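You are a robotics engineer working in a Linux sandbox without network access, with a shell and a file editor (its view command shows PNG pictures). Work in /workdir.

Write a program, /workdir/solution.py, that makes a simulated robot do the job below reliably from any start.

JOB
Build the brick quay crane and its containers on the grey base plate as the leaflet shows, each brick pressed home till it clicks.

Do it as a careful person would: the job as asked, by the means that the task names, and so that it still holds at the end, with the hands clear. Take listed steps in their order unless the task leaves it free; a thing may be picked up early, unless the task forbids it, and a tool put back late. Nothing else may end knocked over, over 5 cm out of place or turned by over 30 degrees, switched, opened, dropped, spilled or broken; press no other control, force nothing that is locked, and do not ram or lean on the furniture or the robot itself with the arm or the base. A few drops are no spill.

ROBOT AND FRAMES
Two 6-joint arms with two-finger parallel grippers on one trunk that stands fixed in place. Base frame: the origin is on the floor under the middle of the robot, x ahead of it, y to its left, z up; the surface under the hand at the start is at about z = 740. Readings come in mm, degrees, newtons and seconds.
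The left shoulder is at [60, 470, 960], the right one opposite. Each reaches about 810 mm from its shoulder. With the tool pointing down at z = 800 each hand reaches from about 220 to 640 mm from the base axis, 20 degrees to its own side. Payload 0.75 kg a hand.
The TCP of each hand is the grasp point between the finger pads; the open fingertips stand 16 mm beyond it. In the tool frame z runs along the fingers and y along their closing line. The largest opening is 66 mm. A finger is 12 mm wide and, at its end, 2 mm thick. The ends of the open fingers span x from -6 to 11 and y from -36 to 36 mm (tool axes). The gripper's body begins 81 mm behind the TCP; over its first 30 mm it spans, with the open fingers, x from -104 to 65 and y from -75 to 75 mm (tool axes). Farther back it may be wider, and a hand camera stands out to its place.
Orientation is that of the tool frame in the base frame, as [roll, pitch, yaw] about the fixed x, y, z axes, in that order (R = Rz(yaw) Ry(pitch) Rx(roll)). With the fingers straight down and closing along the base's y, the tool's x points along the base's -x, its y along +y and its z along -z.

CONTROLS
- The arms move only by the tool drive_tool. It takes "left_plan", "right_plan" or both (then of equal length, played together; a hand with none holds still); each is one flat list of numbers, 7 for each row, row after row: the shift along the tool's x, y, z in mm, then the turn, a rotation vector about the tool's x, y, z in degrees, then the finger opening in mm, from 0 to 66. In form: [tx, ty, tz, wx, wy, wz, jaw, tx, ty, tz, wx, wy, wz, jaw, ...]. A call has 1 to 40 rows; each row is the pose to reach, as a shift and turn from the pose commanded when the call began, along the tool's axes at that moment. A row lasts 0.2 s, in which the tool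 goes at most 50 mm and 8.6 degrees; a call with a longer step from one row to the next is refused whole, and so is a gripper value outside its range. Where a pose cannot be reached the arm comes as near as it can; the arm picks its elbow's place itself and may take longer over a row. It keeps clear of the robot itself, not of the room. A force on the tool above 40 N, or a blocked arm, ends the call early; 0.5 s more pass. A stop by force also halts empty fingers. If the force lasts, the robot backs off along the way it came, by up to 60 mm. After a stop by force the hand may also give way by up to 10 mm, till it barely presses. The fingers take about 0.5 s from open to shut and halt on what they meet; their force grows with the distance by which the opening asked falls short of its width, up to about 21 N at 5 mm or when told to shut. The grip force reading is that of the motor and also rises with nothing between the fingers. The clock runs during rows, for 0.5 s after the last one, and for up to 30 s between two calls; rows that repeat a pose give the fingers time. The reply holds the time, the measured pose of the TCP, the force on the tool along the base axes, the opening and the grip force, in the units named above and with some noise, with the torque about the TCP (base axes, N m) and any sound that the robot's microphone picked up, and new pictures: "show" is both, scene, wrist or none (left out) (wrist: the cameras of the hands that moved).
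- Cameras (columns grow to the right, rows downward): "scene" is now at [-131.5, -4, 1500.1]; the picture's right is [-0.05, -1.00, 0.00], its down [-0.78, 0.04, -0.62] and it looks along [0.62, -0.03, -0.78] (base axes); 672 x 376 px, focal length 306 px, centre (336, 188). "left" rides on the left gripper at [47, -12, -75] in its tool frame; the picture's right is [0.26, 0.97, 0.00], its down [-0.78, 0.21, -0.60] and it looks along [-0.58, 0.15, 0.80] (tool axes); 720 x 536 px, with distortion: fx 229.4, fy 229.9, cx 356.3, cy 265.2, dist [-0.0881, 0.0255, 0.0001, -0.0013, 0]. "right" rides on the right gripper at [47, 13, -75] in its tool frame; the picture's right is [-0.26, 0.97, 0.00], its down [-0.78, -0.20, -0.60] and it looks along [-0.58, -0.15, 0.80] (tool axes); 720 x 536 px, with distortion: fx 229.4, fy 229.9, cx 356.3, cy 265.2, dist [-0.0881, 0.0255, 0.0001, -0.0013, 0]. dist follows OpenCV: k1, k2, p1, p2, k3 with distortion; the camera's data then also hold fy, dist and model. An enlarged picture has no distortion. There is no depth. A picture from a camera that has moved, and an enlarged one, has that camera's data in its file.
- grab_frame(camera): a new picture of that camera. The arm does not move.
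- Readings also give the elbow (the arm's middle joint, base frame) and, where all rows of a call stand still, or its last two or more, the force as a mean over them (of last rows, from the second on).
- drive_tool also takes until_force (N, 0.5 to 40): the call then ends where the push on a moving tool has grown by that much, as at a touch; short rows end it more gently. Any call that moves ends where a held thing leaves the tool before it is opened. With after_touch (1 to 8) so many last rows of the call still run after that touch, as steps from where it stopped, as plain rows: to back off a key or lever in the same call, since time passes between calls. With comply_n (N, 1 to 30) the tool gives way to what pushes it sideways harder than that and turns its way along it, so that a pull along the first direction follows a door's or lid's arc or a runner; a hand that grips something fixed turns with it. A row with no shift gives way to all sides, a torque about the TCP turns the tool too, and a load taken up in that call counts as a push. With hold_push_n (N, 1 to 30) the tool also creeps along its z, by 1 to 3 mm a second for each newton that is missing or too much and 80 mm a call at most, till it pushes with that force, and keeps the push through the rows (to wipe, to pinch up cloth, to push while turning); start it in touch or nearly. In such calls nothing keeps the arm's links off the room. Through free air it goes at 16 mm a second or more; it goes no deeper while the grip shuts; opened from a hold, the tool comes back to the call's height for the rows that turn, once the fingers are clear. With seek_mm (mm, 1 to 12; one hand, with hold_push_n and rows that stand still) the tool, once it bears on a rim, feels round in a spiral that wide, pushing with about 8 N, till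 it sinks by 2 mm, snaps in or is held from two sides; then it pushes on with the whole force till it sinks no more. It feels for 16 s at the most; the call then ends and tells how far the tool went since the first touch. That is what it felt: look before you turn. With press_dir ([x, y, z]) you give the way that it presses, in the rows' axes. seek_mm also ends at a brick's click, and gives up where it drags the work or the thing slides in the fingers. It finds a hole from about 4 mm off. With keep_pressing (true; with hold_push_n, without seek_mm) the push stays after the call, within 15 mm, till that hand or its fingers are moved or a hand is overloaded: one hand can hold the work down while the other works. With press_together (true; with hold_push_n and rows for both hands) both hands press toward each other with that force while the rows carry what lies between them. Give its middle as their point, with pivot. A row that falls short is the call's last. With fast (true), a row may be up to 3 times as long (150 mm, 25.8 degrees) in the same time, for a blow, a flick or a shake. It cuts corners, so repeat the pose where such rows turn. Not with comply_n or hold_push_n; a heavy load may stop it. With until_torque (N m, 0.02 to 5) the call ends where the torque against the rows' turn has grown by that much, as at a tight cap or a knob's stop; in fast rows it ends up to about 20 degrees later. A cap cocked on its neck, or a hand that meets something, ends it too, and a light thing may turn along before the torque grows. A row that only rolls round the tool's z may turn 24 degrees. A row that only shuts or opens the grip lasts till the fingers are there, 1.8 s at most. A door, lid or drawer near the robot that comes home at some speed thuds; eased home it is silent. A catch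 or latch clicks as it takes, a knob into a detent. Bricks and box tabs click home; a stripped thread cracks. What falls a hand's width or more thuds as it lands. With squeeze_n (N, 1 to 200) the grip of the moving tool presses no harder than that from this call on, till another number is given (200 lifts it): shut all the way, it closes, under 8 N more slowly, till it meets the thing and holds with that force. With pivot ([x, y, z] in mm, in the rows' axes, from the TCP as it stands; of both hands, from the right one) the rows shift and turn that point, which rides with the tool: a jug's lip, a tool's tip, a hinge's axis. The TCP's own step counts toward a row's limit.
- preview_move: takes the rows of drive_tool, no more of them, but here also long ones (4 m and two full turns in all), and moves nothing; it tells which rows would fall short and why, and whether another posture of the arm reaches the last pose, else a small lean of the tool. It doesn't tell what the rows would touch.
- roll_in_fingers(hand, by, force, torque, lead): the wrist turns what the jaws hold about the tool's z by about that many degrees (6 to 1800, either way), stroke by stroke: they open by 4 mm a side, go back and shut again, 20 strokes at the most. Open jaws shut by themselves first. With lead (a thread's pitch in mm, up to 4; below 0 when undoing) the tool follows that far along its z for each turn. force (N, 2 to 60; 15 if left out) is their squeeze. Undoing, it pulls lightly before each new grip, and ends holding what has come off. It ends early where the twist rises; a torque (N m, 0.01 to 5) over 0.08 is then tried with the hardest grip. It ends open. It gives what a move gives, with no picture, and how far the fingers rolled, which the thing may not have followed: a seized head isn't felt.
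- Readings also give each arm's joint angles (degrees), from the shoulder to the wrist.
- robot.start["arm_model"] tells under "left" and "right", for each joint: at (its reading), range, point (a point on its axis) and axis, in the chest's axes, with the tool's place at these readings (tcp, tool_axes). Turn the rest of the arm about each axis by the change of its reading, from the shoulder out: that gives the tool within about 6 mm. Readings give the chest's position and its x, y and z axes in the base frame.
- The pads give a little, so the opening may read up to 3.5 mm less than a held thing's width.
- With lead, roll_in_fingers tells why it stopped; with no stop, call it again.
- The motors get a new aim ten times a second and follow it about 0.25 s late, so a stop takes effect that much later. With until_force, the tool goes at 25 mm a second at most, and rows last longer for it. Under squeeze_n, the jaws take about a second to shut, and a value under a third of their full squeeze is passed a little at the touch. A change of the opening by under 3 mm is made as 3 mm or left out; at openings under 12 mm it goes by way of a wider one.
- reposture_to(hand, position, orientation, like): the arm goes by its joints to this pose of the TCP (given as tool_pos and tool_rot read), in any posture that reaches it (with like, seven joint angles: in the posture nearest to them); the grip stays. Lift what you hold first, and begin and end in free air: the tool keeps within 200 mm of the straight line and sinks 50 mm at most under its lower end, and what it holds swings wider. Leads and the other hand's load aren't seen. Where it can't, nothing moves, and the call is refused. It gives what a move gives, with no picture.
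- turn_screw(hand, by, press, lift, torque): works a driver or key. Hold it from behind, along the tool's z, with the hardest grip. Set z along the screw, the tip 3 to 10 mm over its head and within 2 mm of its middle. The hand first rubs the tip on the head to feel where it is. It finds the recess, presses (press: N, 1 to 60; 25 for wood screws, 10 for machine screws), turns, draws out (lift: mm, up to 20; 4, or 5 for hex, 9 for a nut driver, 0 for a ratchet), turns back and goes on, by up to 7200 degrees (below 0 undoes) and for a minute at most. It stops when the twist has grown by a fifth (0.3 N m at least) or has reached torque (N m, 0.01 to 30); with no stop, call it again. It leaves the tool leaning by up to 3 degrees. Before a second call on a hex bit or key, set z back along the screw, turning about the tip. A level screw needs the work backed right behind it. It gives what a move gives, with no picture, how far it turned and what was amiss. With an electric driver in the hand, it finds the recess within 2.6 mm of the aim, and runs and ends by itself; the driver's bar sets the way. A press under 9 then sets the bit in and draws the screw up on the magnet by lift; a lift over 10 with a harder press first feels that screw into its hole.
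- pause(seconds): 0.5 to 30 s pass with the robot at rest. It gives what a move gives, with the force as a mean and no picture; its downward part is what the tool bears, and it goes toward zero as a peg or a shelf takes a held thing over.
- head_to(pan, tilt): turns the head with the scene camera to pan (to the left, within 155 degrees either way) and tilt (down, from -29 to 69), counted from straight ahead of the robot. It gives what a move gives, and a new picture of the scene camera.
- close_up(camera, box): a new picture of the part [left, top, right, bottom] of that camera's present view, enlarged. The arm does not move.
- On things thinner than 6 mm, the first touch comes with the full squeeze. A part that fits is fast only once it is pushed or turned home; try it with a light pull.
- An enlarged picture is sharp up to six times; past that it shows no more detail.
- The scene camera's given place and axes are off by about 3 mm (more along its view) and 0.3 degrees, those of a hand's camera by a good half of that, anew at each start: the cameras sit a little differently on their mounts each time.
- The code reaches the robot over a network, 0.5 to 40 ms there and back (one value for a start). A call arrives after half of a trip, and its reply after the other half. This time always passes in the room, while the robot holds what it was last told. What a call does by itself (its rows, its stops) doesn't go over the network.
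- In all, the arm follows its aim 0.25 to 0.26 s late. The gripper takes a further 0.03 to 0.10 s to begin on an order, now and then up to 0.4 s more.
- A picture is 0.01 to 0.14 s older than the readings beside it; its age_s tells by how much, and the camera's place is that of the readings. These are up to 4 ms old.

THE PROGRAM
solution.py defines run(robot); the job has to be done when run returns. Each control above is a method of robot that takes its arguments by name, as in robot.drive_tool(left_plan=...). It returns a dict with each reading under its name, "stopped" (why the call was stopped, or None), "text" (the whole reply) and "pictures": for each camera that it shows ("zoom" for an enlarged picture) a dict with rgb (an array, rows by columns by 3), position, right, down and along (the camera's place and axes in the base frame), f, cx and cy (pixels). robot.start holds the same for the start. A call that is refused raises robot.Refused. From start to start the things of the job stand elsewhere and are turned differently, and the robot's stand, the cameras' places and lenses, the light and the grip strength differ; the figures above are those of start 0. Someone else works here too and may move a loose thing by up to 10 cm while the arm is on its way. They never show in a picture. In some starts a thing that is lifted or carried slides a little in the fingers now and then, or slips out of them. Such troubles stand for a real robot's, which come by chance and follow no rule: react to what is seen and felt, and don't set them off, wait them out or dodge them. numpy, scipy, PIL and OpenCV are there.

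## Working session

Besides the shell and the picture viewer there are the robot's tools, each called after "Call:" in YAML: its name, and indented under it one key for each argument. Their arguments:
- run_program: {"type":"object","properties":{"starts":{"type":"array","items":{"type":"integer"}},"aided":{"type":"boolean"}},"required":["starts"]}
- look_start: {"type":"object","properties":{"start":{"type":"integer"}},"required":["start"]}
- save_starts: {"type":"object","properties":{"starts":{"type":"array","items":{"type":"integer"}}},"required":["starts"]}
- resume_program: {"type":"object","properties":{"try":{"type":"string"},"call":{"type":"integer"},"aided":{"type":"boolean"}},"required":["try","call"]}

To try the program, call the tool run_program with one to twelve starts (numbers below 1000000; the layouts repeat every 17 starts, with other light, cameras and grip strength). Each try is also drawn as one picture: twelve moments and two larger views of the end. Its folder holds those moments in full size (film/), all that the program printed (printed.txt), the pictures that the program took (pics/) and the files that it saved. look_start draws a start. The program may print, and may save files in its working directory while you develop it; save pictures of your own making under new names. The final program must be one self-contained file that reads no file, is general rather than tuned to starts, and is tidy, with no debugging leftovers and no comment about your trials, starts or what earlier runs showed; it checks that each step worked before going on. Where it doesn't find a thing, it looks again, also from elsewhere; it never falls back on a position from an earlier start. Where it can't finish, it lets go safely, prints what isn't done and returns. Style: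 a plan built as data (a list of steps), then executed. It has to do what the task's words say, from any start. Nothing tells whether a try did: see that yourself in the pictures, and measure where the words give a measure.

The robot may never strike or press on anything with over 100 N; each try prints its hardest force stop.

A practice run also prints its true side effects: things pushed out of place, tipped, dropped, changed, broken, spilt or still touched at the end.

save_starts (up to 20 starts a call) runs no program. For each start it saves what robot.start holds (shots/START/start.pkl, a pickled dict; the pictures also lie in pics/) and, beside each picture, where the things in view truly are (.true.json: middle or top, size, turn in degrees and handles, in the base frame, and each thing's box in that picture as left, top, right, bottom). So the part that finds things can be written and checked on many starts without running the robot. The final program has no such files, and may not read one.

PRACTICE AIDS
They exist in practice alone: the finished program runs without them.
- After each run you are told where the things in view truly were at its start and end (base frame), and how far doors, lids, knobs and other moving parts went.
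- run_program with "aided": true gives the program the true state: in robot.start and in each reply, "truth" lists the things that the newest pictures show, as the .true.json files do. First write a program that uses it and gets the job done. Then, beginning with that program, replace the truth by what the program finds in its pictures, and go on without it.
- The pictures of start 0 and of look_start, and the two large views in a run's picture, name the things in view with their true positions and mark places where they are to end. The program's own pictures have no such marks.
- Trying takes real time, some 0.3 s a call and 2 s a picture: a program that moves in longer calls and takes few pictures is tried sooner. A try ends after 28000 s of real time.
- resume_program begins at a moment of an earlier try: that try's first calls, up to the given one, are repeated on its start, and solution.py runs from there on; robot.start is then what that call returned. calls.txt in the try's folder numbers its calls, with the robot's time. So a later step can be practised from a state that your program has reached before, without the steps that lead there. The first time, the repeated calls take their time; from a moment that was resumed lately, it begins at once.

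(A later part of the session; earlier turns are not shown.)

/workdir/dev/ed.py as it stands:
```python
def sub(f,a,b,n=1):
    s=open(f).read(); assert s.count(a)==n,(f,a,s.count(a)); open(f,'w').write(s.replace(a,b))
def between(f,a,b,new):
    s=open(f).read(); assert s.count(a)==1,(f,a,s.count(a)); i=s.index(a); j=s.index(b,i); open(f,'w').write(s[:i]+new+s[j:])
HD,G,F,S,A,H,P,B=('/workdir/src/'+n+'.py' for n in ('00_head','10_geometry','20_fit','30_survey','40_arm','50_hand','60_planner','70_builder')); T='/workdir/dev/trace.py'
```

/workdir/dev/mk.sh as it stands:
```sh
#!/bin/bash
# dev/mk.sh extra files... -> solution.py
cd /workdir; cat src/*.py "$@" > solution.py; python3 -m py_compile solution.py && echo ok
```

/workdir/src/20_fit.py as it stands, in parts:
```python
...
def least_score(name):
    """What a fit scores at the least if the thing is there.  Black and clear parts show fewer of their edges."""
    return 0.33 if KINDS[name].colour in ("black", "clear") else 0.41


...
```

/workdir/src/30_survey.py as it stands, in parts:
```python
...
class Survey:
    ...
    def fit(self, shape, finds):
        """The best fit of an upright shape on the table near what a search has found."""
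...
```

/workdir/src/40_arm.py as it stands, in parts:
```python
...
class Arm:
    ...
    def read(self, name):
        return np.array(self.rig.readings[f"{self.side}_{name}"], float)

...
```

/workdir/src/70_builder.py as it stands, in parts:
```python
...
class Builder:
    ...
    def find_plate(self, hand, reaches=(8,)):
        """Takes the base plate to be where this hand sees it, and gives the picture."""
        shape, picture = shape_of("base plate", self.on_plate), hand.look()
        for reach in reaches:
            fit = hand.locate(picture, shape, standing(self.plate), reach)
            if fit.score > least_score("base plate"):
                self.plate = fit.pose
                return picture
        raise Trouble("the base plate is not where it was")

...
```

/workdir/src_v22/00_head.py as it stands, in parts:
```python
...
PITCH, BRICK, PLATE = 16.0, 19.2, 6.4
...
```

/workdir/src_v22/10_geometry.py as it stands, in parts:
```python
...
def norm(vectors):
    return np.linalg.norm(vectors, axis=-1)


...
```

View /tmp/a.png

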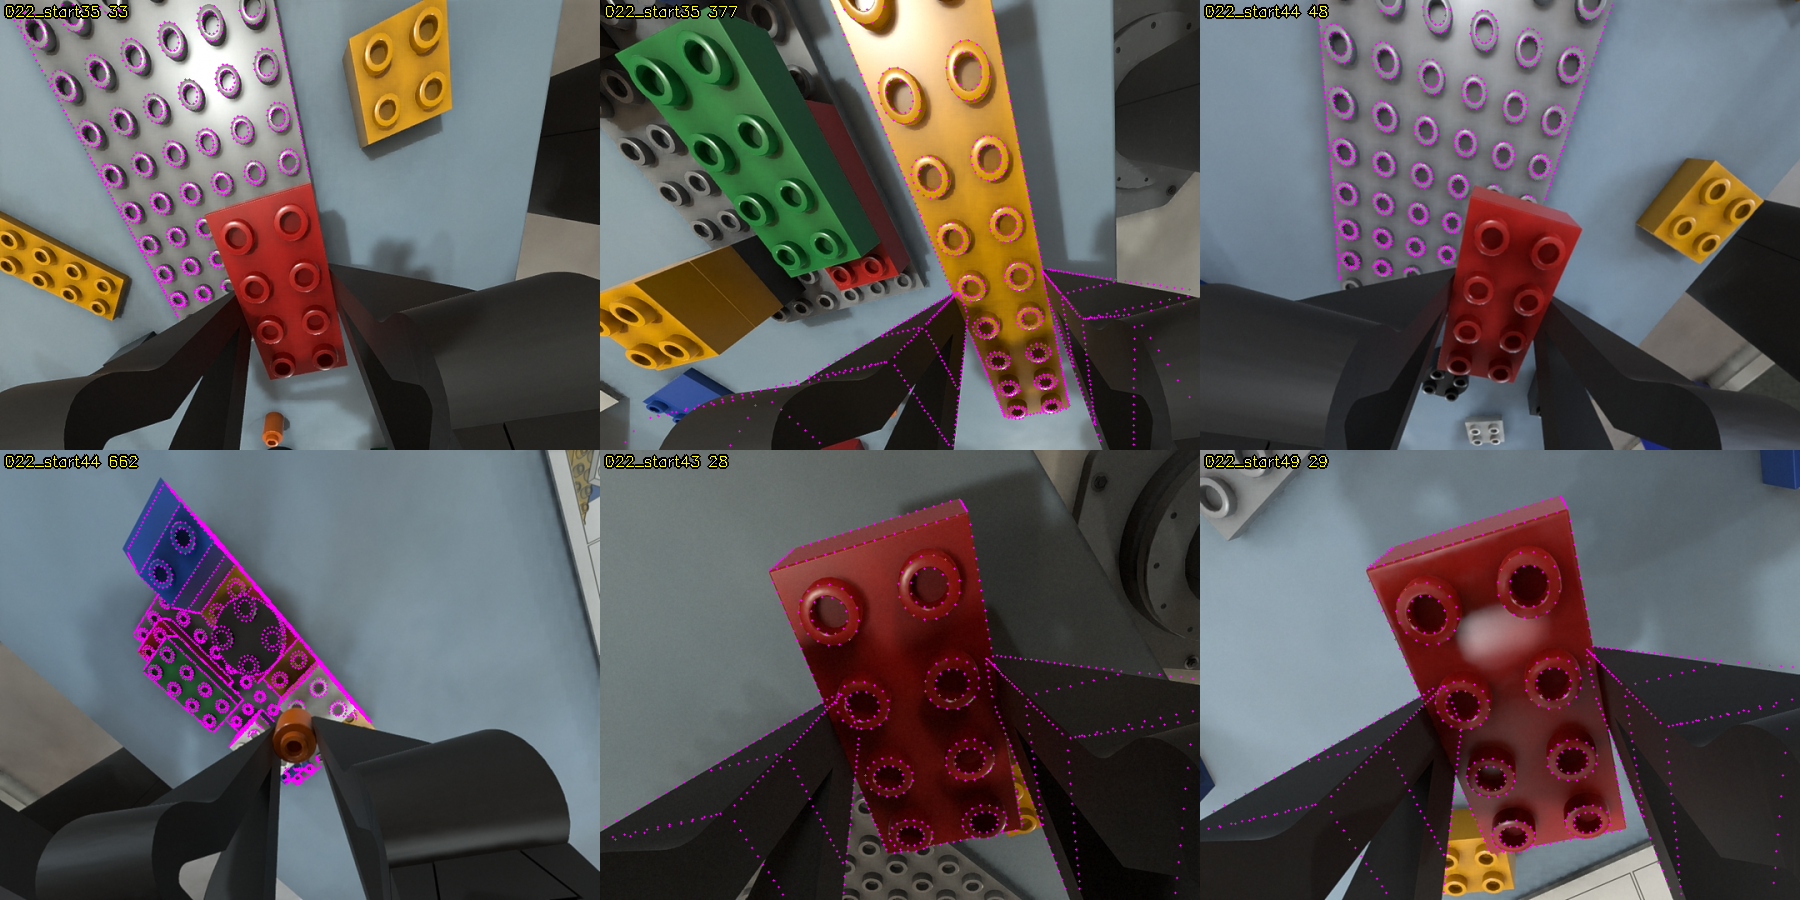

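```bash
cd /workdir && python3 - <<'E'
exec(open('/workdir/dev/ed.py').read())
sub(B,'''        """Takes the base plate to be where this hand sees it, and gives the picture."""
''','''        """Takes the base plate to be where this hand sees it, and gives the picture.

        A plate that has been moved is left to the head, since the hand may see neither of its ends.
        """
''')
sub(B,'''            if fit.score > least_score("base plate"):''','''            if fit.score > least_score("base plate") and norm((fit.pose - self.plate)[:2, 3]) < PITCH / 2:''')
E
python3 - <<'E'
import pickle,glob,numpy as np
for d in sorted(glob.glob('/workdir/runs/022*')):
    L=pickle.load(open(d+'/log.pkl','rb'))
    v=[np.linalg.norm((e['notes']['found']-e['notes']['locate']['expected'])[:2,3]) for e in L if 'locate' in e['notes'] and e['notes']['locate']['shape'][0]=='base plate']
    print(d[-7:],np.sort(v)[::-1][:5].round(1))
E
dev/mk.sh dev/trace.py
```

```text
start31 [1.8 1.6 1.6 1.6 1.5]
start35 [5.7 2.  1.9 1.9 1.7]
start38 [3.6 1.8 1.5 1.2 1.2]
start41 [3.2 2.5 1.7 1.4 1.4]
start43 [1.6 1.5 1.3 1.3 1.2]
start44 [2.  2.  1.7 1.6 1.6]
start45 [1.4 1.3 1.2 1.2 1.2]
start49 [1.4 1.3 1.1 1.1 0.8]
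ok
```

Call:
run_program:
  starts: [51,53,54,56,57,59,63,64,67,14,61,55]
  aided: true

```text
start 51: the program ran to its end; ended at 1112 s after 622 calls; force stops 0; side effects: none; picture: runs/023_start51/film.png
truly, at the start (base frame, mm): grey base plate middle [414.0, -85.0, 745.0], turned 83.0 degrees; red two-by-four brick middle [579.0, -135.0, 752.0], turned -77.0 degrees; blue two-by-four brick middle [482.0, -277.0, 752.0], turned 54.0 degrees; black round brick middle [531.0, -177.0, 752.0], turned 23.0 degrees; black two-by-two brick middle [655.0, 137.0, 752.0], turned -104.0 degrees; black two-by-two brick middle [471.0, -374.0, 752.0], turned 148.0 degrees; green two-by-four brick middle [392.0, 388.0, 752.0], turned 113.0 degrees; white two-by-three brick middle [362.0, 62.0, 752.0], turned 87.0 degrees; yellow two-by-two brick middle [498.0, 221.0, 752.0], turned -7.0 degrees; yellow two-by-two brick middle [316.0, -56.0, 752.0], turned -11.0 degrees; yellow two-by-two brick middle [570.0, -225.0, 752.0], turned -77.0 degrees; yellow two-by-two brick middle [366.0, -236.0, 752.0], turned 3.0 degrees; yellow two-by-ten building plate middle [374.0, 222.0, 745.0], turned -21.0 degrees; blue two-by-two brick middle [302.0, -243.0, 752.0], turned 19.0 degrees; red two-by-two brick middle [405.0, 141.0, 752.0], turned -156.0 degrees; clear blue two-by-two brick middle [561.0, -309.0, 752.0], turned -47.0 degrees
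truly, at the end (base frame, mm): grey base plate middle [405.0, -97.0, 745.0], turned 82.0 degrees; red two-by-four brick middle [380.0, -45.0, 758.0], turned 82.0 degrees; blue two-by-four brick middle [367.0, -140.0, 758.0], turned -98.0 degrees; black round brick middle [417.0, -187.0, 758.0], turned -60.0 degrees; black two-by-two brick middle [433.0, -133.0, 758.0], turned 82.0 degrees; black two-by-two brick middle [445.0, -38.0, 758.0], turned -8.0 degrees; green two-by-four brick middle [378.0, -61.0, 777.0], turned -98.0 degrees; white two-by-three brick middle [368.0, -132.0, 777.0], turned 82.0 degrees; yellow two-by-two brick middle [432.0, -133.0, 797.0], turned -8.0 degrees; yellow two-by-two brick middle [445.0, -38.0, 777.0], turned 172.0 degrees; yellow two-by-two brick middle [445.0, -38.0, 796.0], turned 82.0 degrees; yellow two-by-two brick middle [432.0, -133.0, 777.0], turned -98.0 degrees; yellow two-by-ten building plate middle [437.0, -101.0, 809.0], turned -98.0 degrees; blue two-by-two brick middle [445.0, -38.0, 822.0], turned -98.0 degrees; red two-by-two brick middle [439.0, -85.0, 822.0], turned 82.0 degrees; clear blue two-by-two brick middle [432.0, -133.0, 822.0], turned 172.0 degrees
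built 19 heard {'click': 19, 'pop': 0, 'thud': 0} calls 622 {'taps': 87, 'pics': 249, 'surveys': 2, 'pushes': 1, 'picks': 27} real 1640

start 53: the program ran to its end; ended at 1280 s after 702 calls; force stops 0; side effects: none; picture: runs/023_start53/film.png
truly, at the start (base frame, mm): grey base plate middle [418.0, -75.0, 745.0], turned 86.0 degrees; red two-by-four brick middle [531.0, -79.0, 752.0], turned 104.0 degrees; blue two-by-four brick middle [529.0, -309.0, 752.0], turned -93.0 degrees; black round brick middle [343.0, 62.0, 752.0], turned 38.0 degrees; black two-by-two brick middle [306.0, -8.0, 752.0], turned -138.0 degrees; black two-by-two brick middle [328.0, -186.0, 752.0], turned -174.0 degrees; green two-by-four brick middle [362.0, 368.0, 752.0], turned 14.0 degrees; white two-by-three brick middle [576.0, 95.0, 752.0], turned -155.0 degrees; yellow two-by-two brick middle [384.0, -211.0, 752.0], turned 151.0 degrees; yellow two-by-two brick middle [551.0, -190.0, 752.0], turned 169.0 degrees; yellow two-by-two brick middle [442.0, -285.0, 752.0], turned -33.0 degrees; yellow two-by-two brick middle [393.0, -378.0, 752.0], turned 51.0 degrees; yellow two-by-ten building plate middle [495.0, 184.0, 745.0], turned -94.0 degrees; blue two-by-two brick middle [585.0, -280.0, 752.0], turned 138.0 degrees; red two-by-two brick middle [403.0, 274.0, 752.0], turned -30.0 degrees; clear blue two-by-two brick middle [473.0, -407.0, 752.0], turned 106.0 degrees
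truly, at the end (base frame, mm): grey base plate middle [422.0, -81.0, 745.0], turned 85.0 degrees; red two-by-four brick middle [394.0, -31.0, 758.0], turned 85.0 degrees; blue two-by-four brick middle [386.0, -126.0, 758.0], turned 85.0 degrees; black round brick middle [438.0, -171.0, 758.0], turned 97.0 degrees; black two-by-two brick middle [459.0, -20.0, 758.0], turned 85.0 degrees; black two-by-two brick middle [451.0, -116.0, 758.0], turned 85.0 degrees; green two-by-four brick middle [393.0, -47.0, 777.0], turned -95.0 degrees; white two-by-three brick middle [386.0, -118.0, 777.0], turned -95.0 degrees; yellow two-by-two brick middle [459.0, -20.0, 777.0], turned -5.0 degrees; yellow two-by-two brick middle [451.0, -116.0, 777.0], turned 85.0 degrees; yellow two-by-two brick middle [459.0, -20.0, 797.0], turned 175.0 degrees; yellow two-by-two brick middle [451.0, -116.0, 797.0], turned -95.0 degrees; yellow two-by-ten building plate middle [454.0, -84.0, 809.0], turned 85.0 degrees; blue two-by-two brick middle [459.0, -20.0, 822.0], turned -95.0 degrees; red two-by-two brick middle [455.0, -68.0, 822.0], turned 175.0 degrees; clear blue two-by-two brick middle [451.0, -116.0, 822.0], turned -5.0 degrees
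built 19 heard {'click': 19, 'pop': 0, 'thud': 0} calls 702 {'taps': 109, 'pics': 298, 'surveys': 2, 'pushes': 1, 'picks': 25} real 1930

start 54: the program ran to its end; ended at 1149 s after 627 calls; force stops 0; side effects: none; picture: runs/023_start54/film.png
truly, at the start (base frame, mm): grey base plate middle [405.0, -143.0, 745.0], turned 90.0 degrees; red two-by-four brick middle [520.0, -290.0, 752.0], turned 83.0 degrees; blue two-by-four brick middle [308.0, -212.0, 752.0], turned -76.0 degrees; black round brick middle [554.0, -181.0, 752.0], turned 3.0 degrees; black two-by-two brick middle [567.0, -123.0, 752.0], turned 176.0 degrees; black two-by-two brick middle [489.0, -122.0, 752.0], turned 2.0 degrees; green two-by-four brick middle [327.0, 234.0, 752.0], turned 45.0 degrees; white two-by-three brick middle [286.0, 53.0, 752.0], turned 90.0 degrees; yellow two-by-two brick middle [572.0, 133.0, 752.0], turned 29.0 degrees; yellow two-by-two brick middle [360.0, -317.0, 752.0], turned 36.0 degrees; yellow two-by-two brick middle [300.0, -82.0, 752.0], turned 47.0 degrees; yellow two-by-two brick middle [390.0, -455.0, 752.0], turned 38.0 degrees; yellow two-by-ten building plate middle [401.0, 54.0, 745.0], turned 160.0 degrees; blue two-by-two brick middle [437.0, -353.0, 752.0], turned -89.0 degrees; red two-by-two brick middle [526.0, 75.0, 752.0], turned -154.0 degrees; clear blue two-by-two brick middle [511.0, -205.0, 752.0], turned -86.0 degrees
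truly, at the end (base frame, mm): grey base plate middle [398.0, -150.0, 745.0], turned 91.0 degrees; red two-by-four brick middle [365.0, -103.0, 758.0], turned -89.0 degrees; blue two-by-four brick middle [367.0, -199.0, 758.0], turned 91.0 degrees; black round brick middle [424.0, -238.0, 758.0], turned -171.0 degrees; black two-by-two brick middle [431.0, -182.0, 758.0], turned -89.0 degrees; black two-by-two brick middle [428.0, -86.0, 758.0], turned -89.0 degrees; green two-by-four brick middle [365.0, -119.0, 777.0], turned -89.0 degrees; white two-by-three brick middle [367.0, -191.0, 777.0], turned -89.0 degrees; yellow two-by-two brick middle [430.0, -182.0, 797.0], turned 1.0 degrees; yellow two-by-two brick middle [430.0, -182.0, 777.0], turned -89.0 degrees; yellow two-by-two brick middle [428.0, -86.0, 777.0], turned -179.0 degrees; yellow two-by-two brick middle [428.0, -86.0, 797.0], turned -89.0 degrees; yellow two-by-ten building plate middle [430.0, -150.0, 809.0], turned 91.0 degrees; blue two-by-two brick middle [428.0, -86.0, 822.0], turned 91.0 degrees; red two-by-two brick middle [429.0, -134.0, 822.0], turned 1.0 degrees; clear blue two-by-two brick middle [430.0, -182.0, 822.0], turned -179.0 degrees
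built 19 heard {'click': 19, 'pop': 0, 'thud': 0} calls 627 {'taps': 84, 'pics': 245, 'surveys': 2, 'pushes': 1, 'picks': 27} real 1640

start 56: the program ran to its end; ended at 1043 s after 569 calls; force stops 0; side effects: none; picture: runs/023_start56/film.png
truly, at the start (base frame, mm): grey base plate middle [401.0, -73.0, 745.0], turned 90.0 degrees; red two-by-four brick middle [324.0, -278.0, 752.0], turned -8.0 degrees; blue two-by-four brick middle [481.0, -237.0, 752.0], turned -120.0 degrees; black round brick middle [440.0, 50.0, 752.0], turned -157.0 degrees; black two-by-two brick middle [651.0, 132.0, 752.0], turned 34.0 degrees; black two-by-two brick middle [514.0, 76.0, 752.0], turned -50.0 degrees; green two-by-four brick middle [311.0, 74.0, 752.0], turned 82.0 degrees; white two-by-three brick middle [310.0, 342.0, 752.0], turned -83.0 degrees; yellow two-by-two brick middle [539.0, -87.0, 752.0], turned -56.0 degrees; yellow two-by-two brick middle [543.0, -315.0, 752.0], turned 43.0 degrees; yellow two-by-two brick middle [306.0, -1.0, 752.0], turned 145.0 degrees; yellow two-by-two brick middle [528.0, -159.0, 752.0], turned -107.0 degrees; yellow two-by-ten building plate middle [411.0, 192.0, 745.0], turned 73.0 degrees; blue two-by-two brick middle [291.0, -92.0, 752.0], turned -115.0 degrees; red two-by-two brick middle [561.0, 153.0, 752.0], turned -11.0 degrees; clear blue two-by-two brick middle [379.0, -212.0, 752.0], turned 133.0 degrees
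truly, at the end (base frame, mm): grey base plate middle [401.0, -76.0, 745.0], turned 89.0 degrees; red two-by-four brick middle [370.0, -27.0, 758.0], turned 89.0 degrees; blue two-by-four brick middle [368.0, -123.0, 758.0], turned 89.0 degrees; black round brick middle [423.0, -165.0, 758.0], turned -131.0 degrees; black two-by-two brick middle [432.0, -109.0, 758.0], turned 179.0 degrees; black two-by-two brick middle [434.0, -13.0, 758.0], turned -91.0 degrees; green two-by-four brick middle [370.0, -43.0, 777.0], turned -91.0 degrees; white two-by-three brick middle [368.0, -115.0, 777.0], turned -91.0 degrees; yellow two-by-two brick middle [432.0, -109.0, 797.0], turned 179.0 degrees; yellow two-by-two brick middle [434.0, -13.0, 796.0], turned -91.0 degrees; yellow two-by-two brick middle [434.0, -13.0, 777.0], turned -91.0 degrees; yellow two-by-two brick middle [432.0, -109.0, 777.0], turned 89.0 degrees; yellow two-by-ten building plate middle [433.0, -77.0, 809.0], turned -91.0 degrees; blue two-by-two brick middle [434.0, -13.0, 822.0], turned 179.0 degrees; red two-by-two brick middle [433.0, -61.0, 822.0], turned -91.0 degrees; clear blue two-by-two brick middle [432.0, -109.0, 822.0], turned -1.0 degrees
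panel 3, black 2x2: the black 2x2 is not where it was
built 19 heard {'click': 19, 'pop': 0, 'thud': 0} calls 569 {'taps': 75, 'pics': 234, 'surveys': 3, 'pushes': 1, 'picks': 24} real 1551

start 57: the program ran to its end; ended at 1134 s after 634 calls; force stops 0; side effects: none; picture: runs/023_start57/film.png
truly, at the start (base frame, mm): grey base plate middle [344.0, -135.0, 745.0], turned 102.0 degrees; red two-by-four brick middle [523.0, -236.0, 752.0], turned -42.0 degrees; blue two-by-four brick middle [482.0, -320.0, 752.0], turned 120.0 degrees; black round brick middle [514.0, -42.0, 752.0], turned -27.0 degrees; black two-by-two brick middle [375.0, 79.0, 752.0], turned 80.0 degrees; black two-by-two brick middle [552.0, -466.0, 752.0], turned 156.0 degrees; green two-by-four brick middle [323.0, 281.0, 752.0], turned 58.0 degrees; white two-by-three brick middle [414.0, 22.0, 752.0], turned -176.0 degrees; yellow two-by-two brick middle [579.0, 187.0, 752.0], turned -64.0 degrees; yellow two-by-two brick middle [310.0, -281.0, 752.0], turned -23.0 degrees; yellow two-by-two brick middle [302.0, -370.0, 752.0], turned 102.0 degrees; yellow two-by-two brick middle [382.0, -324.0, 752.0], turned -121.0 degrees; yellow two-by-ten building plate middle [452.0, 152.0, 745.0], turned -105.0 degrees; blue two-by-two brick middle [324.0, -446.0, 752.0], turned -1.0 degrees; red two-by-two brick middle [522.0, 147.0, 752.0], turned -77.0 degrees; clear blue two-by-two brick middle [503.0, -126.0, 752.0], turned -163.0 degrees
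truly, at the end (base frame, mm): grey base plate middle [345.0, -141.0, 745.0], turned 100.0 degrees; red two-by-four brick middle [305.0, -100.0, 758.0], turned -80.0 degrees; blue two-by-four brick middle [322.0, -194.0, 758.0], turned -80.0 degrees; black round brick middle [385.0, -223.0, 758.0], turned 61.0 degrees; black two-by-two brick middle [382.0, -167.0, 758.0], turned 100.0 degrees; black two-by-two brick middle [365.0, -72.0, 758.0], turned -80.0 degrees; green two-by-four brick middle [308.0, -115.0, 777.0], turned -80.0 degrees; white two-by-three brick middle [321.0, -186.0, 777.0], turned -80.0 degrees; yellow two-by-two brick middle [382.0, -167.0, 797.0], turned 101.0 degrees; yellow two-by-two brick middle [365.0, -73.0, 777.0], turned -170.0 degrees; yellow two-by-two brick middle [365.0, -73.0, 796.0], turned 11.0 degrees; yellow two-by-two brick middle [382.0, -167.0, 777.0], turned -170.0 degrees; yellow two-by-ten building plate middle [376.0, -135.0, 809.0], turned 100.0 degrees; blue two-by-two brick middle [365.0, -73.0, 822.0], turned 100.0 degrees; red two-by-two brick middle [373.0, -120.0, 822.0], turned -169.0 degrees; clear blue two-by-two brick middle [382.0, -167.0, 822.0], turned 101.0 degrees
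panel 4, green 2x4: the green 2x4 is not where it was
built 19 heard {'click': 19, 'pop': 0, 'thud': 0} calls 634 {'taps': 91, 'pics': 261, 'surveys': 3, 'pushes': 1, 'picks': 26} real 1678

start 59: the program ran to its end; ended at 1212 s after 666 calls; force stops 0; side effects: none; picture: runs/023_start59/film.png
truly, at the start (base frame, mm): grey base plate middle [447.0, -117.0, 745.0], turned 91.0 degrees; red two-by-four brick middle [502.0, -313.0, 752.0], turned -117.0 degrees; blue two-by-four brick middle [556.0, -165.0, 752.0], turned 11.0 degrees; black round brick middle [379.0, 8.0, 752.0], turned 18.0 degrees; black two-by-two brick middle [402.0, 285.0, 752.0], turned -153.0 degrees; black two-by-two brick middle [350.0, -443.0, 752.0], turned 165.0 degrees; green two-by-four brick middle [470.0, 168.0, 752.0], turned -80.0 degrees; white two-by-three brick middle [639.0, 121.0, 752.0], turned 170.0 degrees; yellow two-by-two brick middle [623.0, 188.0, 752.0], turned -118.0 degrees; yellow two-by-two brick middle [440.0, -461.0, 752.0], turned -36.0 degrees; yellow two-by-two brick middle [357.0, -138.0, 752.0], turned -117.0 degrees; yellow two-by-two brick middle [353.0, -373.0, 752.0], turned 90.0 degrees; yellow two-by-ten building plate middle [578.0, 35.0, 745.0], turned -10.0 degrees; blue two-by-two brick middle [425.0, -289.0, 752.0], turned 140.0 degrees; red two-by-two brick middle [424.0, 52.0, 752.0], turned -11.0 degrees; clear blue two-by-two brick middle [615.0, -313.0, 752.0], turned 76.0 degrees
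truly, at the end (base frame, mm): grey base plate middle [445.0, -117.0, 745.0], turned 93.0 degrees; red two-by-four brick middle [411.0, -71.0, 758.0], turned 93.0 degrees; blue two-by-four brick middle [416.0, -167.0, 758.0], turned 93.0 degrees; black round brick middle [475.0, -204.0, 758.0], turned 145.0 degrees; black two-by-two brick middle [479.0, -147.0, 758.0], turned 93.0 degrees; black two-by-two brick middle [474.0, -51.0, 758.0], turned 3.0 degrees; green two-by-four brick middle [412.0, -87.0, 777.0], turned 93.0 degrees; white two-by-three brick middle [416.0, -159.0, 777.0], turned 93.0 degrees; yellow two-by-two brick middle [479.0, -147.0, 797.0], turned -177.0 degrees; yellow two-by-two brick middle [473.0, -51.0, 796.0], turned -177.0 degrees; yellow two-by-two brick middle [474.0, -51.0, 777.0], turned 3.0 degrees; yellow two-by-two brick middle [479.0, -147.0, 777.0], turned 3.0 degrees; yellow two-by-ten building plate middle [477.0, -115.0, 809.0], turned -87.0 degrees; blue two-by-two brick middle [473.0, -51.0, 822.0], turned 3.0 degrees; red two-by-two brick middle [476.0, -99.0, 822.0], turned 3.0 degrees; clear blue two-by-two brick middle [479.0, -147.0, 822.0], turned -177.0 degrees
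panel 7, yellow beam: the yellow beam is not where it was
built 19 heard {'click': 19, 'pop': 0, 'thud': 0} calls 666 {'taps': 98, 'pics': 274, 'surveys': 3, 'pushes': 1, 'picks': 27} real 1730

start 63: the program ran to its end; ended at 1126 s after 597 calls; force stops 0; side effects: none; picture: runs/023_start63/film.png
truly, at the start (base frame, mm): grey base plate middle [395.0, -67.0, 745.0], turned 86.0 degrees; red two-by-four brick middle [449.0, -298.0, 752.0], turned -149.0 degrees; blue two-by-four brick middle [338.0, -243.0, 752.0], turned 94.0 degrees; black round brick middle [295.0, 193.0, 752.0], turned 139.0 degrees; black two-by-two brick middle [409.0, 67.0, 752.0], turned 2.0 degrees; black two-by-two brick middle [472.0, -232.0, 752.0], turned 170.0 degrees; green two-by-four brick middle [613.0, 159.0, 752.0], turned -2.0 degrees; white two-by-three brick middle [500.0, -23.0, 752.0], turned -72.0 degrees; yellow two-by-two brick middle [539.0, 84.0, 752.0], turned 132.0 degrees; yellow two-by-two brick middle [296.0, -111.0, 752.0], turned -148.0 degrees; yellow two-by-two brick middle [354.0, -368.0, 752.0], turned 30.0 degrees; yellow two-by-two brick middle [290.0, -395.0, 752.0], turned -143.0 degrees; yellow two-by-ten building plate middle [361.0, 118.0, 745.0], turned 178.0 degrees; blue two-by-two brick middle [272.0, -211.0, 752.0], turned 168.0 degrees; red two-by-two brick middle [488.0, 163.0, 752.0], turned 146.0 degrees; clear blue two-by-two brick middle [496.0, -100.0, 752.0], turned -52.0 degrees
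truly, at the end (base frame, mm): grey base plate middle [386.0, -81.0, 745.0], turned 85.0 degrees; red two-by-four brick middle [359.0, -30.0, 758.0], turned -95.0 degrees; blue two-by-four brick middle [350.0, -126.0, 758.0], turned -95.0 degrees; black round brick middle [403.0, -170.0, 758.0], turned 53.0 degrees; black two-by-two brick middle [416.0, -115.0, 758.0], turned -5.0 degrees; black two-by-two brick middle [424.0, -20.0, 758.0], turned 85.0 degrees; green two-by-four brick middle [357.0, -46.0, 777.0], turned -95.0 degrees; white two-by-three brick middle [351.0, -118.0, 777.0], turned -95.0 degrees; yellow two-by-two brick middle [415.0, -115.0, 796.0], turned 175.0 degrees; yellow two-by-two brick middle [424.0, -20.0, 777.0], turned 85.0 degrees; yellow two-by-two brick middle [416.0, -115.0, 777.0], turned -5.0 degrees; yellow two-by-two brick middle [424.0, -20.0, 796.0], turned 85.0 degrees; yellow two-by-ten building plate middle [418.0, -83.0, 809.0], turned -95.0 degrees; blue two-by-two brick middle [424.0, -20.0, 822.0], turned 85.0 degrees; red two-by-two brick middle [420.0, -68.0, 822.0], turned -5.0 degrees; clear blue two-by-two brick middle [415.0, -115.0, 822.0], turned -95.0 degrees
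panel 2, red 2x4: the red 2x4 is not where it was
built 19 heard {'click': 19, 'pop': 0, 'thud': 0} calls 597 {'taps': 82, 'pics': 247, 'surveys': 3, 'pushes': 1, 'picks': 25} real 1681

start 64: the program ran to its end; ended at 1207 s after 669 calls; force stops 0; side effects: none; picture: runs/023_start64/film.png
truly, at the start (base frame, mm): grey base plate middle [387.0, -90.0, 745.0], turned 86.0 degrees; red two-by-four brick middle [555.0, -24.0, 752.0], turned 75.0 degrees; blue two-by-four brick middle [413.0, -255.0, 752.0], turned -127.0 degrees; black round brick middle [486.0, -187.0, 752.0], turned 163.0 degrees; black two-by-two brick middle [388.0, 69.0, 752.0], turned -109.0 degrees; black two-by-two brick middle [316.0, -240.0, 752.0], turned -73.0 degrees; green two-by-four brick middle [334.0, 305.0, 752.0], turned -30.0 degrees; white two-by-three brick middle [491.0, 48.0, 752.0], turned 13.0 degrees; yellow two-by-two brick middle [591.0, 114.0, 752.0], turned -116.0 degrees; yellow two-by-two brick middle [515.0, -234.0, 752.0], turned -106.0 degrees; yellow two-by-two brick middle [285.0, -176.0, 752.0], turned 75.0 degrees; yellow two-by-two brick middle [391.0, -376.0, 752.0], turned -166.0 degrees; yellow two-by-ten building plate middle [485.0, 260.0, 745.0], turned 180.0 degrees; blue two-by-two brick middle [485.0, -423.0, 752.0], turned -133.0 degrees; red two-by-two brick middle [454.0, 142.0, 752.0], turned -87.0 degrees; clear blue two-by-two brick middle [512.0, -356.0, 752.0], turned 160.0 degrees
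truly, at the end (base frame, mm): grey base plate middle [385.0, -99.0, 745.0], turned 87.0 degrees; red two-by-four brick middle [356.0, -49.0, 758.0], turned -93.0 degrees; blue two-by-four brick middle [351.0, -145.0, 758.0], turned 87.0 degrees; black round brick middle [405.0, -188.0, 758.0], turned 72.0 degrees; black two-by-two brick middle [415.0, -133.0, 758.0], turned -93.0 degrees; black two-by-two brick middle [420.0, -37.0, 758.0], turned 177.0 degrees; green two-by-four brick middle [355.0, -65.0, 777.0], turned 87.0 degrees; white two-by-three brick middle [351.0, -137.0, 777.0], turned 87.0 degrees; yellow two-by-two brick middle [415.0, -133.0, 797.0], turned 177.0 degrees; yellow two-by-two brick middle [415.0, -133.0, 777.0], turned 87.0 degrees; yellow two-by-two brick middle [420.0, -37.0, 777.0], turned -3.0 degrees; yellow two-by-two brick middle [420.0, -37.0, 797.0], turned -3.0 degrees; yellow two-by-ten building plate middle [417.0, -101.0, 809.0], turned 87.0 degrees; blue two-by-two brick middle [420.0, -37.0, 822.0], turned -93.0 degrees; red two-by-two brick middle [417.0, -85.0, 822.0], turned 87.0 degrees; clear blue two-by-two brick middle [415.0, -133.0, 822.0], turned -3.0 degrees
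panel 4, green 2x4: the green 2x4 is not where it was
built 19 heard {'click': 19, 'pop': 0, 'thud': 0} calls 669 {'taps': 102, 'pics': 286, 'surveys': 3, 'pushes': 1, 'picks': 26} real 1737

start 67: the program ran to its end; ended at 1027 s after 596 calls; force stops 0; side effects: none; picture: runs/023_start67/film.png
truly, at the start (base frame, mm): grey base plate middle [396.0, -131.0, 745.0], turned -91.0 degrees; red two-by-four brick middle [566.0, -224.0, 752.0], turned -62.0 degrees; blue two-by-four brick middle [457.0, -479.0, 752.0], turned -123.0 degrees; black round brick middle [289.0, -60.0, 752.0], turned -31.0 degrees; black two-by-two brick middle [463.0, -264.0, 752.0], turned -57.0 degrees; black two-by-two brick middle [578.0, -338.0, 752.0], turned 26.0 degrees; green two-by-four brick middle [353.0, 152.0, 752.0], turned -56.0 degrees; white two-by-three brick middle [314.0, 264.0, 752.0], turned 122.0 degrees; yellow two-by-two brick middle [573.0, -147.0, 752.0], turned -179.0 degrees; yellow two-by-two brick middle [297.0, -134.0, 752.0], turned -62.0 degrees; yellow two-by-two brick middle [371.0, -429.0, 752.0], turned 14.0 degrees; yellow two-by-two brick middle [375.0, -334.0, 752.0], turned -124.0 degrees; yellow two-by-ten building plate middle [471.0, 94.0, 745.0], turned -76.0 degrees; blue two-by-two brick middle [303.0, -315.0, 752.0], turned 57.0 degrees; red two-by-two brick middle [543.0, -93.0, 752.0], turned -65.0 degrees; clear blue two-by-two brick middle [401.0, -263.0, 752.0], turned 99.0 degrees
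truly, at the end (base frame, mm): grey base plate middle [400.0, -133.0, 745.0], turned -91.0 degrees; red two-by-four brick middle [369.0, -85.0, 758.0], turned 89.0 degrees; blue two-by-four brick middle [368.0, -181.0, 758.0], turned 89.0 degrees; black round brick middle [423.0, -221.0, 758.0], turned -115.0 degrees; black two-by-two brick middle [433.0, -70.0, 758.0], turned 89.0 degrees; black two-by-two brick middle [432.0, -166.0, 758.0], turned -91.0 degrees; green two-by-four brick middle [369.0, -101.0, 777.0], turned 89.0 degrees; white two-by-three brick middle [368.0, -173.0, 777.0], turned -91.0 degrees; yellow two-by-two brick middle [432.0, -166.0, 797.0], turned 179.0 degrees; yellow two-by-two brick middle [433.0, -70.0, 777.0], turned 179.0 degrees; yellow two-by-two brick middle [433.0, -70.0, 796.0], turned 179.0 degrees; yellow two-by-two brick middle [432.0, -166.0, 777.0], turned 179.0 degrees; yellow two-by-ten building plate middle [432.0, -134.0, 809.0], turned -91.0 degrees; blue two-by-two brick middle [433.0, -70.0, 822.0], turned -91.0 degrees; red two-by-two brick middle [432.0, -118.0, 822.0], turned 179.0 degrees; clear blue two-by-two brick middle [431.0, -166.0, 822.0], turned -91.0 degrees
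built 19 heard {'click': 19, 'pop': 0, 'thud': 0} calls 596 {'taps': 91, 'pics': 255, 'surveys': 2, 'pushes': 1, 'picks': 23} real 1614

start 14: the program ran to its end; ended at 1058 s after 588 calls; force stops 0; side effects: none; picture: runs/023_start14/film.png
truly, at the start (base frame, mm): grey base plate middle [446.0, -224.0, 745.0], turned 92.0 degrees; red two-by-four brick middle [628.0, -478.0, 752.0], turned 62.0 degrees; blue two-by-four brick middle [357.0, -230.0, 752.0], turned -89.0 degrees; black round brick middle [599.0, 93.0, 752.0], turned 145.0 degrees; black two-by-two brick middle [545.0, -100.0, 752.0], turned 107.0 degrees; black two-by-two brick middle [468.0, -480.0, 752.0], turned -132.0 degrees; green two-by-four brick middle [356.0, 42.0, 752.0], turned 83.0 degrees; white two-by-three brick middle [411.0, 120.0, 752.0], turned 56.0 degrees; yellow two-by-two brick middle [457.0, 213.0, 752.0], turned 44.0 degrees; yellow two-by-two brick middle [559.0, -457.0, 752.0], turned -41.0 degrees; yellow two-by-two brick middle [537.0, -323.0, 752.0], turned -77.0 degrees; yellow two-by-two brick middle [604.0, -285.0, 752.0], turned 142.0 degrees; yellow two-by-ten building plate middle [472.0, 44.0, 745.0], turned -92.0 degrees; blue two-by-two brick middle [386.0, -515.0, 752.0], turned -150.0 degrees; red two-by-two brick middle [545.0, 11.0, 752.0], turned -1.0 degrees; clear blue two-by-two brick middle [493.0, -555.0, 752.0], turned 130.0 degrees
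truly, at the end (base frame, mm): grey base plate middle [446.0, -228.0, 745.0], turned 92.0 degrees; red two-by-four brick middle [412.0, -181.0, 758.0], turned -88.0 degrees; blue two-by-four brick middle [416.0, -277.0, 758.0], turned 92.0 degrees; black round brick middle [474.0, -315.0, 758.0], turned -98.0 degrees; black two-by-two brick middle [479.0, -259.0, 758.0], turned -178.0 degrees; black two-by-two brick middle [475.0, -163.0, 758.0], turned 92.0 degrees; green two-by-four brick middle [413.0, -198.0, 777.0], turned -88.0 degrees; white two-by-three brick middle [416.0, -269.0, 777.0], turned -88.0 degrees; yellow two-by-two brick middle [479.0, -259.0, 797.0], turned -88.0 degrees; yellow two-by-two brick middle [476.0, -163.0, 797.0], turned -178.0 degrees; yellow two-by-two brick middle [475.0, -163.0, 777.0], turned 92.0 degrees; yellow two-by-two brick middle [479.0, -259.0, 777.0], turned -178.0 degrees; yellow two-by-ten building plate middle [478.0, -227.0, 809.0], turned 92.0 degrees; blue two-by-two brick middle [476.0, -163.0, 822.0], turned 92.0 degrees; red two-by-two brick middle [477.0, -211.0, 822.0], turned 92.0 degrees; clear blue two-by-two brick middle [479.0, -259.0, 822.0], turned 2.0 degrees
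panel 2, black bollard: the black bollard is not where it was
built 19 heard {'click': 19, 'pop': 0, 'thud': 0} calls 588 {'taps': 78, 'pics': 241, 'surveys': 3, 'pushes': 1, 'picks': 25} real 1584

start 61: the program ran to its end; ended at 1231 s after 659 calls; force stops 0; side effects: none; picture: runs/023_start61/film.png
truly, at the start (base frame, mm): grey base plate middle [453.0, -17.0, 745.0], turned 95.0 degrees; red two-by-four brick middle [601.0, 45.0, 752.0], turned 59.0 degrees; blue two-by-four brick middle [417.0, -231.0, 752.0], turned -67.0 degrees; black round brick middle [713.0, 234.0, 752.0], turned 151.0 degrees; black two-by-two brick middle [341.0, 115.0, 752.0], turned 11.0 degrees; black two-by-two brick middle [546.0, -261.0, 752.0], turned -11.0 degrees; green two-by-four brick middle [385.0, 333.0, 752.0], turned 151.0 degrees; white two-by-three brick middle [555.0, 203.0, 752.0], turned 94.0 degrees; yellow two-by-two brick middle [521.0, -182.0, 752.0], turned 15.0 degrees; yellow two-by-two brick middle [550.0, -60.0, 752.0], turned -157.0 degrees; yellow two-by-two brick middle [358.0, -106.0, 752.0], turned 75.0 degrees; yellow two-by-two brick middle [336.0, -19.0, 752.0], turned 172.0 degrees; yellow two-by-ten building plate middle [488.0, 226.0, 745.0], turned -100.0 degrees; blue two-by-two brick middle [616.0, -168.0, 752.0], turned 85.0 degrees; red two-by-two brick middle [614.0, 200.0, 752.0], turned 141.0 degrees; clear blue two-by-two brick middle [612.0, -71.0, 752.0], turned -26.0 degrees
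truly, at the end (base frame, mm): grey base plate middle [448.0, -19.0, 745.0], turned 95.0 degrees; red two-by-four brick middle [412.0, 26.0, 758.0], turned 95.0 degrees; blue two-by-four brick middle [420.0, -70.0, 758.0], turned 95.0 degrees; black round brick middle [479.0, -105.0, 758.0], turned 82.0 degrees; black two-by-two brick middle [474.0, 47.0, 758.0], turned -85.0 degrees; black two-by-two brick middle [482.0, -49.0, 758.0], turned -85.0 degrees; green two-by-four brick middle [413.0, 10.0, 777.0], turned -85.0 degrees; white two-by-three brick middle [419.0, -62.0, 777.0], turned 95.0 degrees; yellow two-by-two brick middle [474.0, 47.0, 796.0], turned -85.0 degrees; yellow two-by-two brick middle [482.0, -49.0, 797.0], turned -175.0 degrees; yellow two-by-two brick middle [482.0, -49.0, 777.0], turned 5.0 degrees; yellow two-by-two brick middle [474.0, 47.0, 777.0], turned -175.0 degrees; yellow two-by-ten building plate middle [479.0, -17.0, 809.0], turned -85.0 degrees; blue two-by-two brick middle [474.0, 47.0, 822.0], turned -175.0 degrees; red two-by-two brick middle [478.0, -1.0, 822.0], turned 95.0 degrees; clear blue two-by-two brick middle [482.0, -49.0, 822.0], turned 5.0 degrees
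built 19 heard {'click': 19, 'pop': 0, 'thud': 0} calls 659 {'taps': 92, 'pics': 256, 'surveys': 2, 'pushes': 1, 'picks': 27} real 1737

start 55: the program ran to its end; ended at 1355 s after 717 calls; force stops 0; side effects: none; picture: runs/023_start55/film.png
truly, at the start (base frame, mm): grey base plate middle [511.0, -122.0, 745.0], turned -58.0 degrees; red two-by-four brick middle [577.0, -286.0, 752.0], turned 88.0 degrees; blue two-by-four brick middle [343.0, -72.0, 752.0], turned -68.0 degrees; black round brick middle [627.0, 137.0, 752.0], turned -139.0 degrees; black two-by-two brick middle [345.0, -199.0, 752.0], turned -66.0 degrees; black two-by-two brick middle [312.0, -256.0, 752.0], turned 10.0 degrees; green two-by-four brick middle [330.0, 170.0, 752.0], turned -68.0 degrees; white two-by-three brick middle [341.0, 86.0, 752.0], turned 1.0 degrees; yellow two-by-two brick middle [576.0, 23.0, 752.0], turned -9.0 degrees; yellow two-by-two brick middle [455.0, -282.0, 752.0], turned 95.0 degrees; yellow two-by-two brick middle [276.0, -70.0, 752.0], turned -144.0 degrees; yellow two-by-two brick middle [564.0, -436.0, 752.0], turned -26.0 degrees; yellow two-by-ten building plate middle [441.0, 158.0, 745.0], turned -114.0 degrees; blue two-by-two brick middle [307.0, -353.0, 752.0], turned -145.0 degrees; red two-by-two brick middle [528.0, 99.0, 752.0], turned 175.0 degrees; clear blue two-by-two brick middle [456.0, -382.0, 752.0], turned 112.0 degrees
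truly, at the end (base frame, mm): grey base plate middle [489.0, -143.0, 745.0], turned -56.0 degrees; red two-by-four brick middle [435.0, -121.0, 758.0], turned -56.0 degrees; blue two-by-four brick middle [489.0, -200.0, 758.0], turned 124.0 degrees; black round brick middle [558.0, -202.0, 758.0], turned 166.0 degrees; black two-by-two brick middle [479.0, -72.0, 758.0], turned -56.0 degrees; black two-by-two brick middle [533.0, -151.0, 758.0], turned 34.0 degrees; green two-by-four brick middle [444.0, -134.0, 777.0], turned 124.0 degrees; white two-by-three brick middle [485.0, -194.0, 777.0], turned 124.0 degrees; yellow two-by-two brick middle [533.0, -151.0, 797.0], turned 124.0 degrees; yellow two-by-two brick middle [479.0, -72.0, 777.0], turned 124.0 degrees; yellow two-by-two brick middle [533.0, -151.0, 777.0], turned 124.0 degrees; yellow two-by-two brick middle [479.0, -72.0, 797.0], turned -56.0 degrees; yellow two-by-ten building plate middle [515.0, -125.0, 809.0], turned 124.0 degrees; blue two-by-two brick middle [479.0, -72.0, 822.0], turned 34.0 degrees; red two-by-two brick middle [506.0, -111.0, 822.0], turned -56.0 degrees; clear blue two-by-two brick middle [533.0, -151.0, 822.0], turned 34.0 degrees
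panel 2, black bollard: the black bollard is not where it was
built 19 heard {'click': 19, 'pop': 0, 'thud': 0} calls 717 {'taps': 106, 'pics': 300, 'surveys': 4, 'pushes': 1, 'picks': 29} real 1849
```

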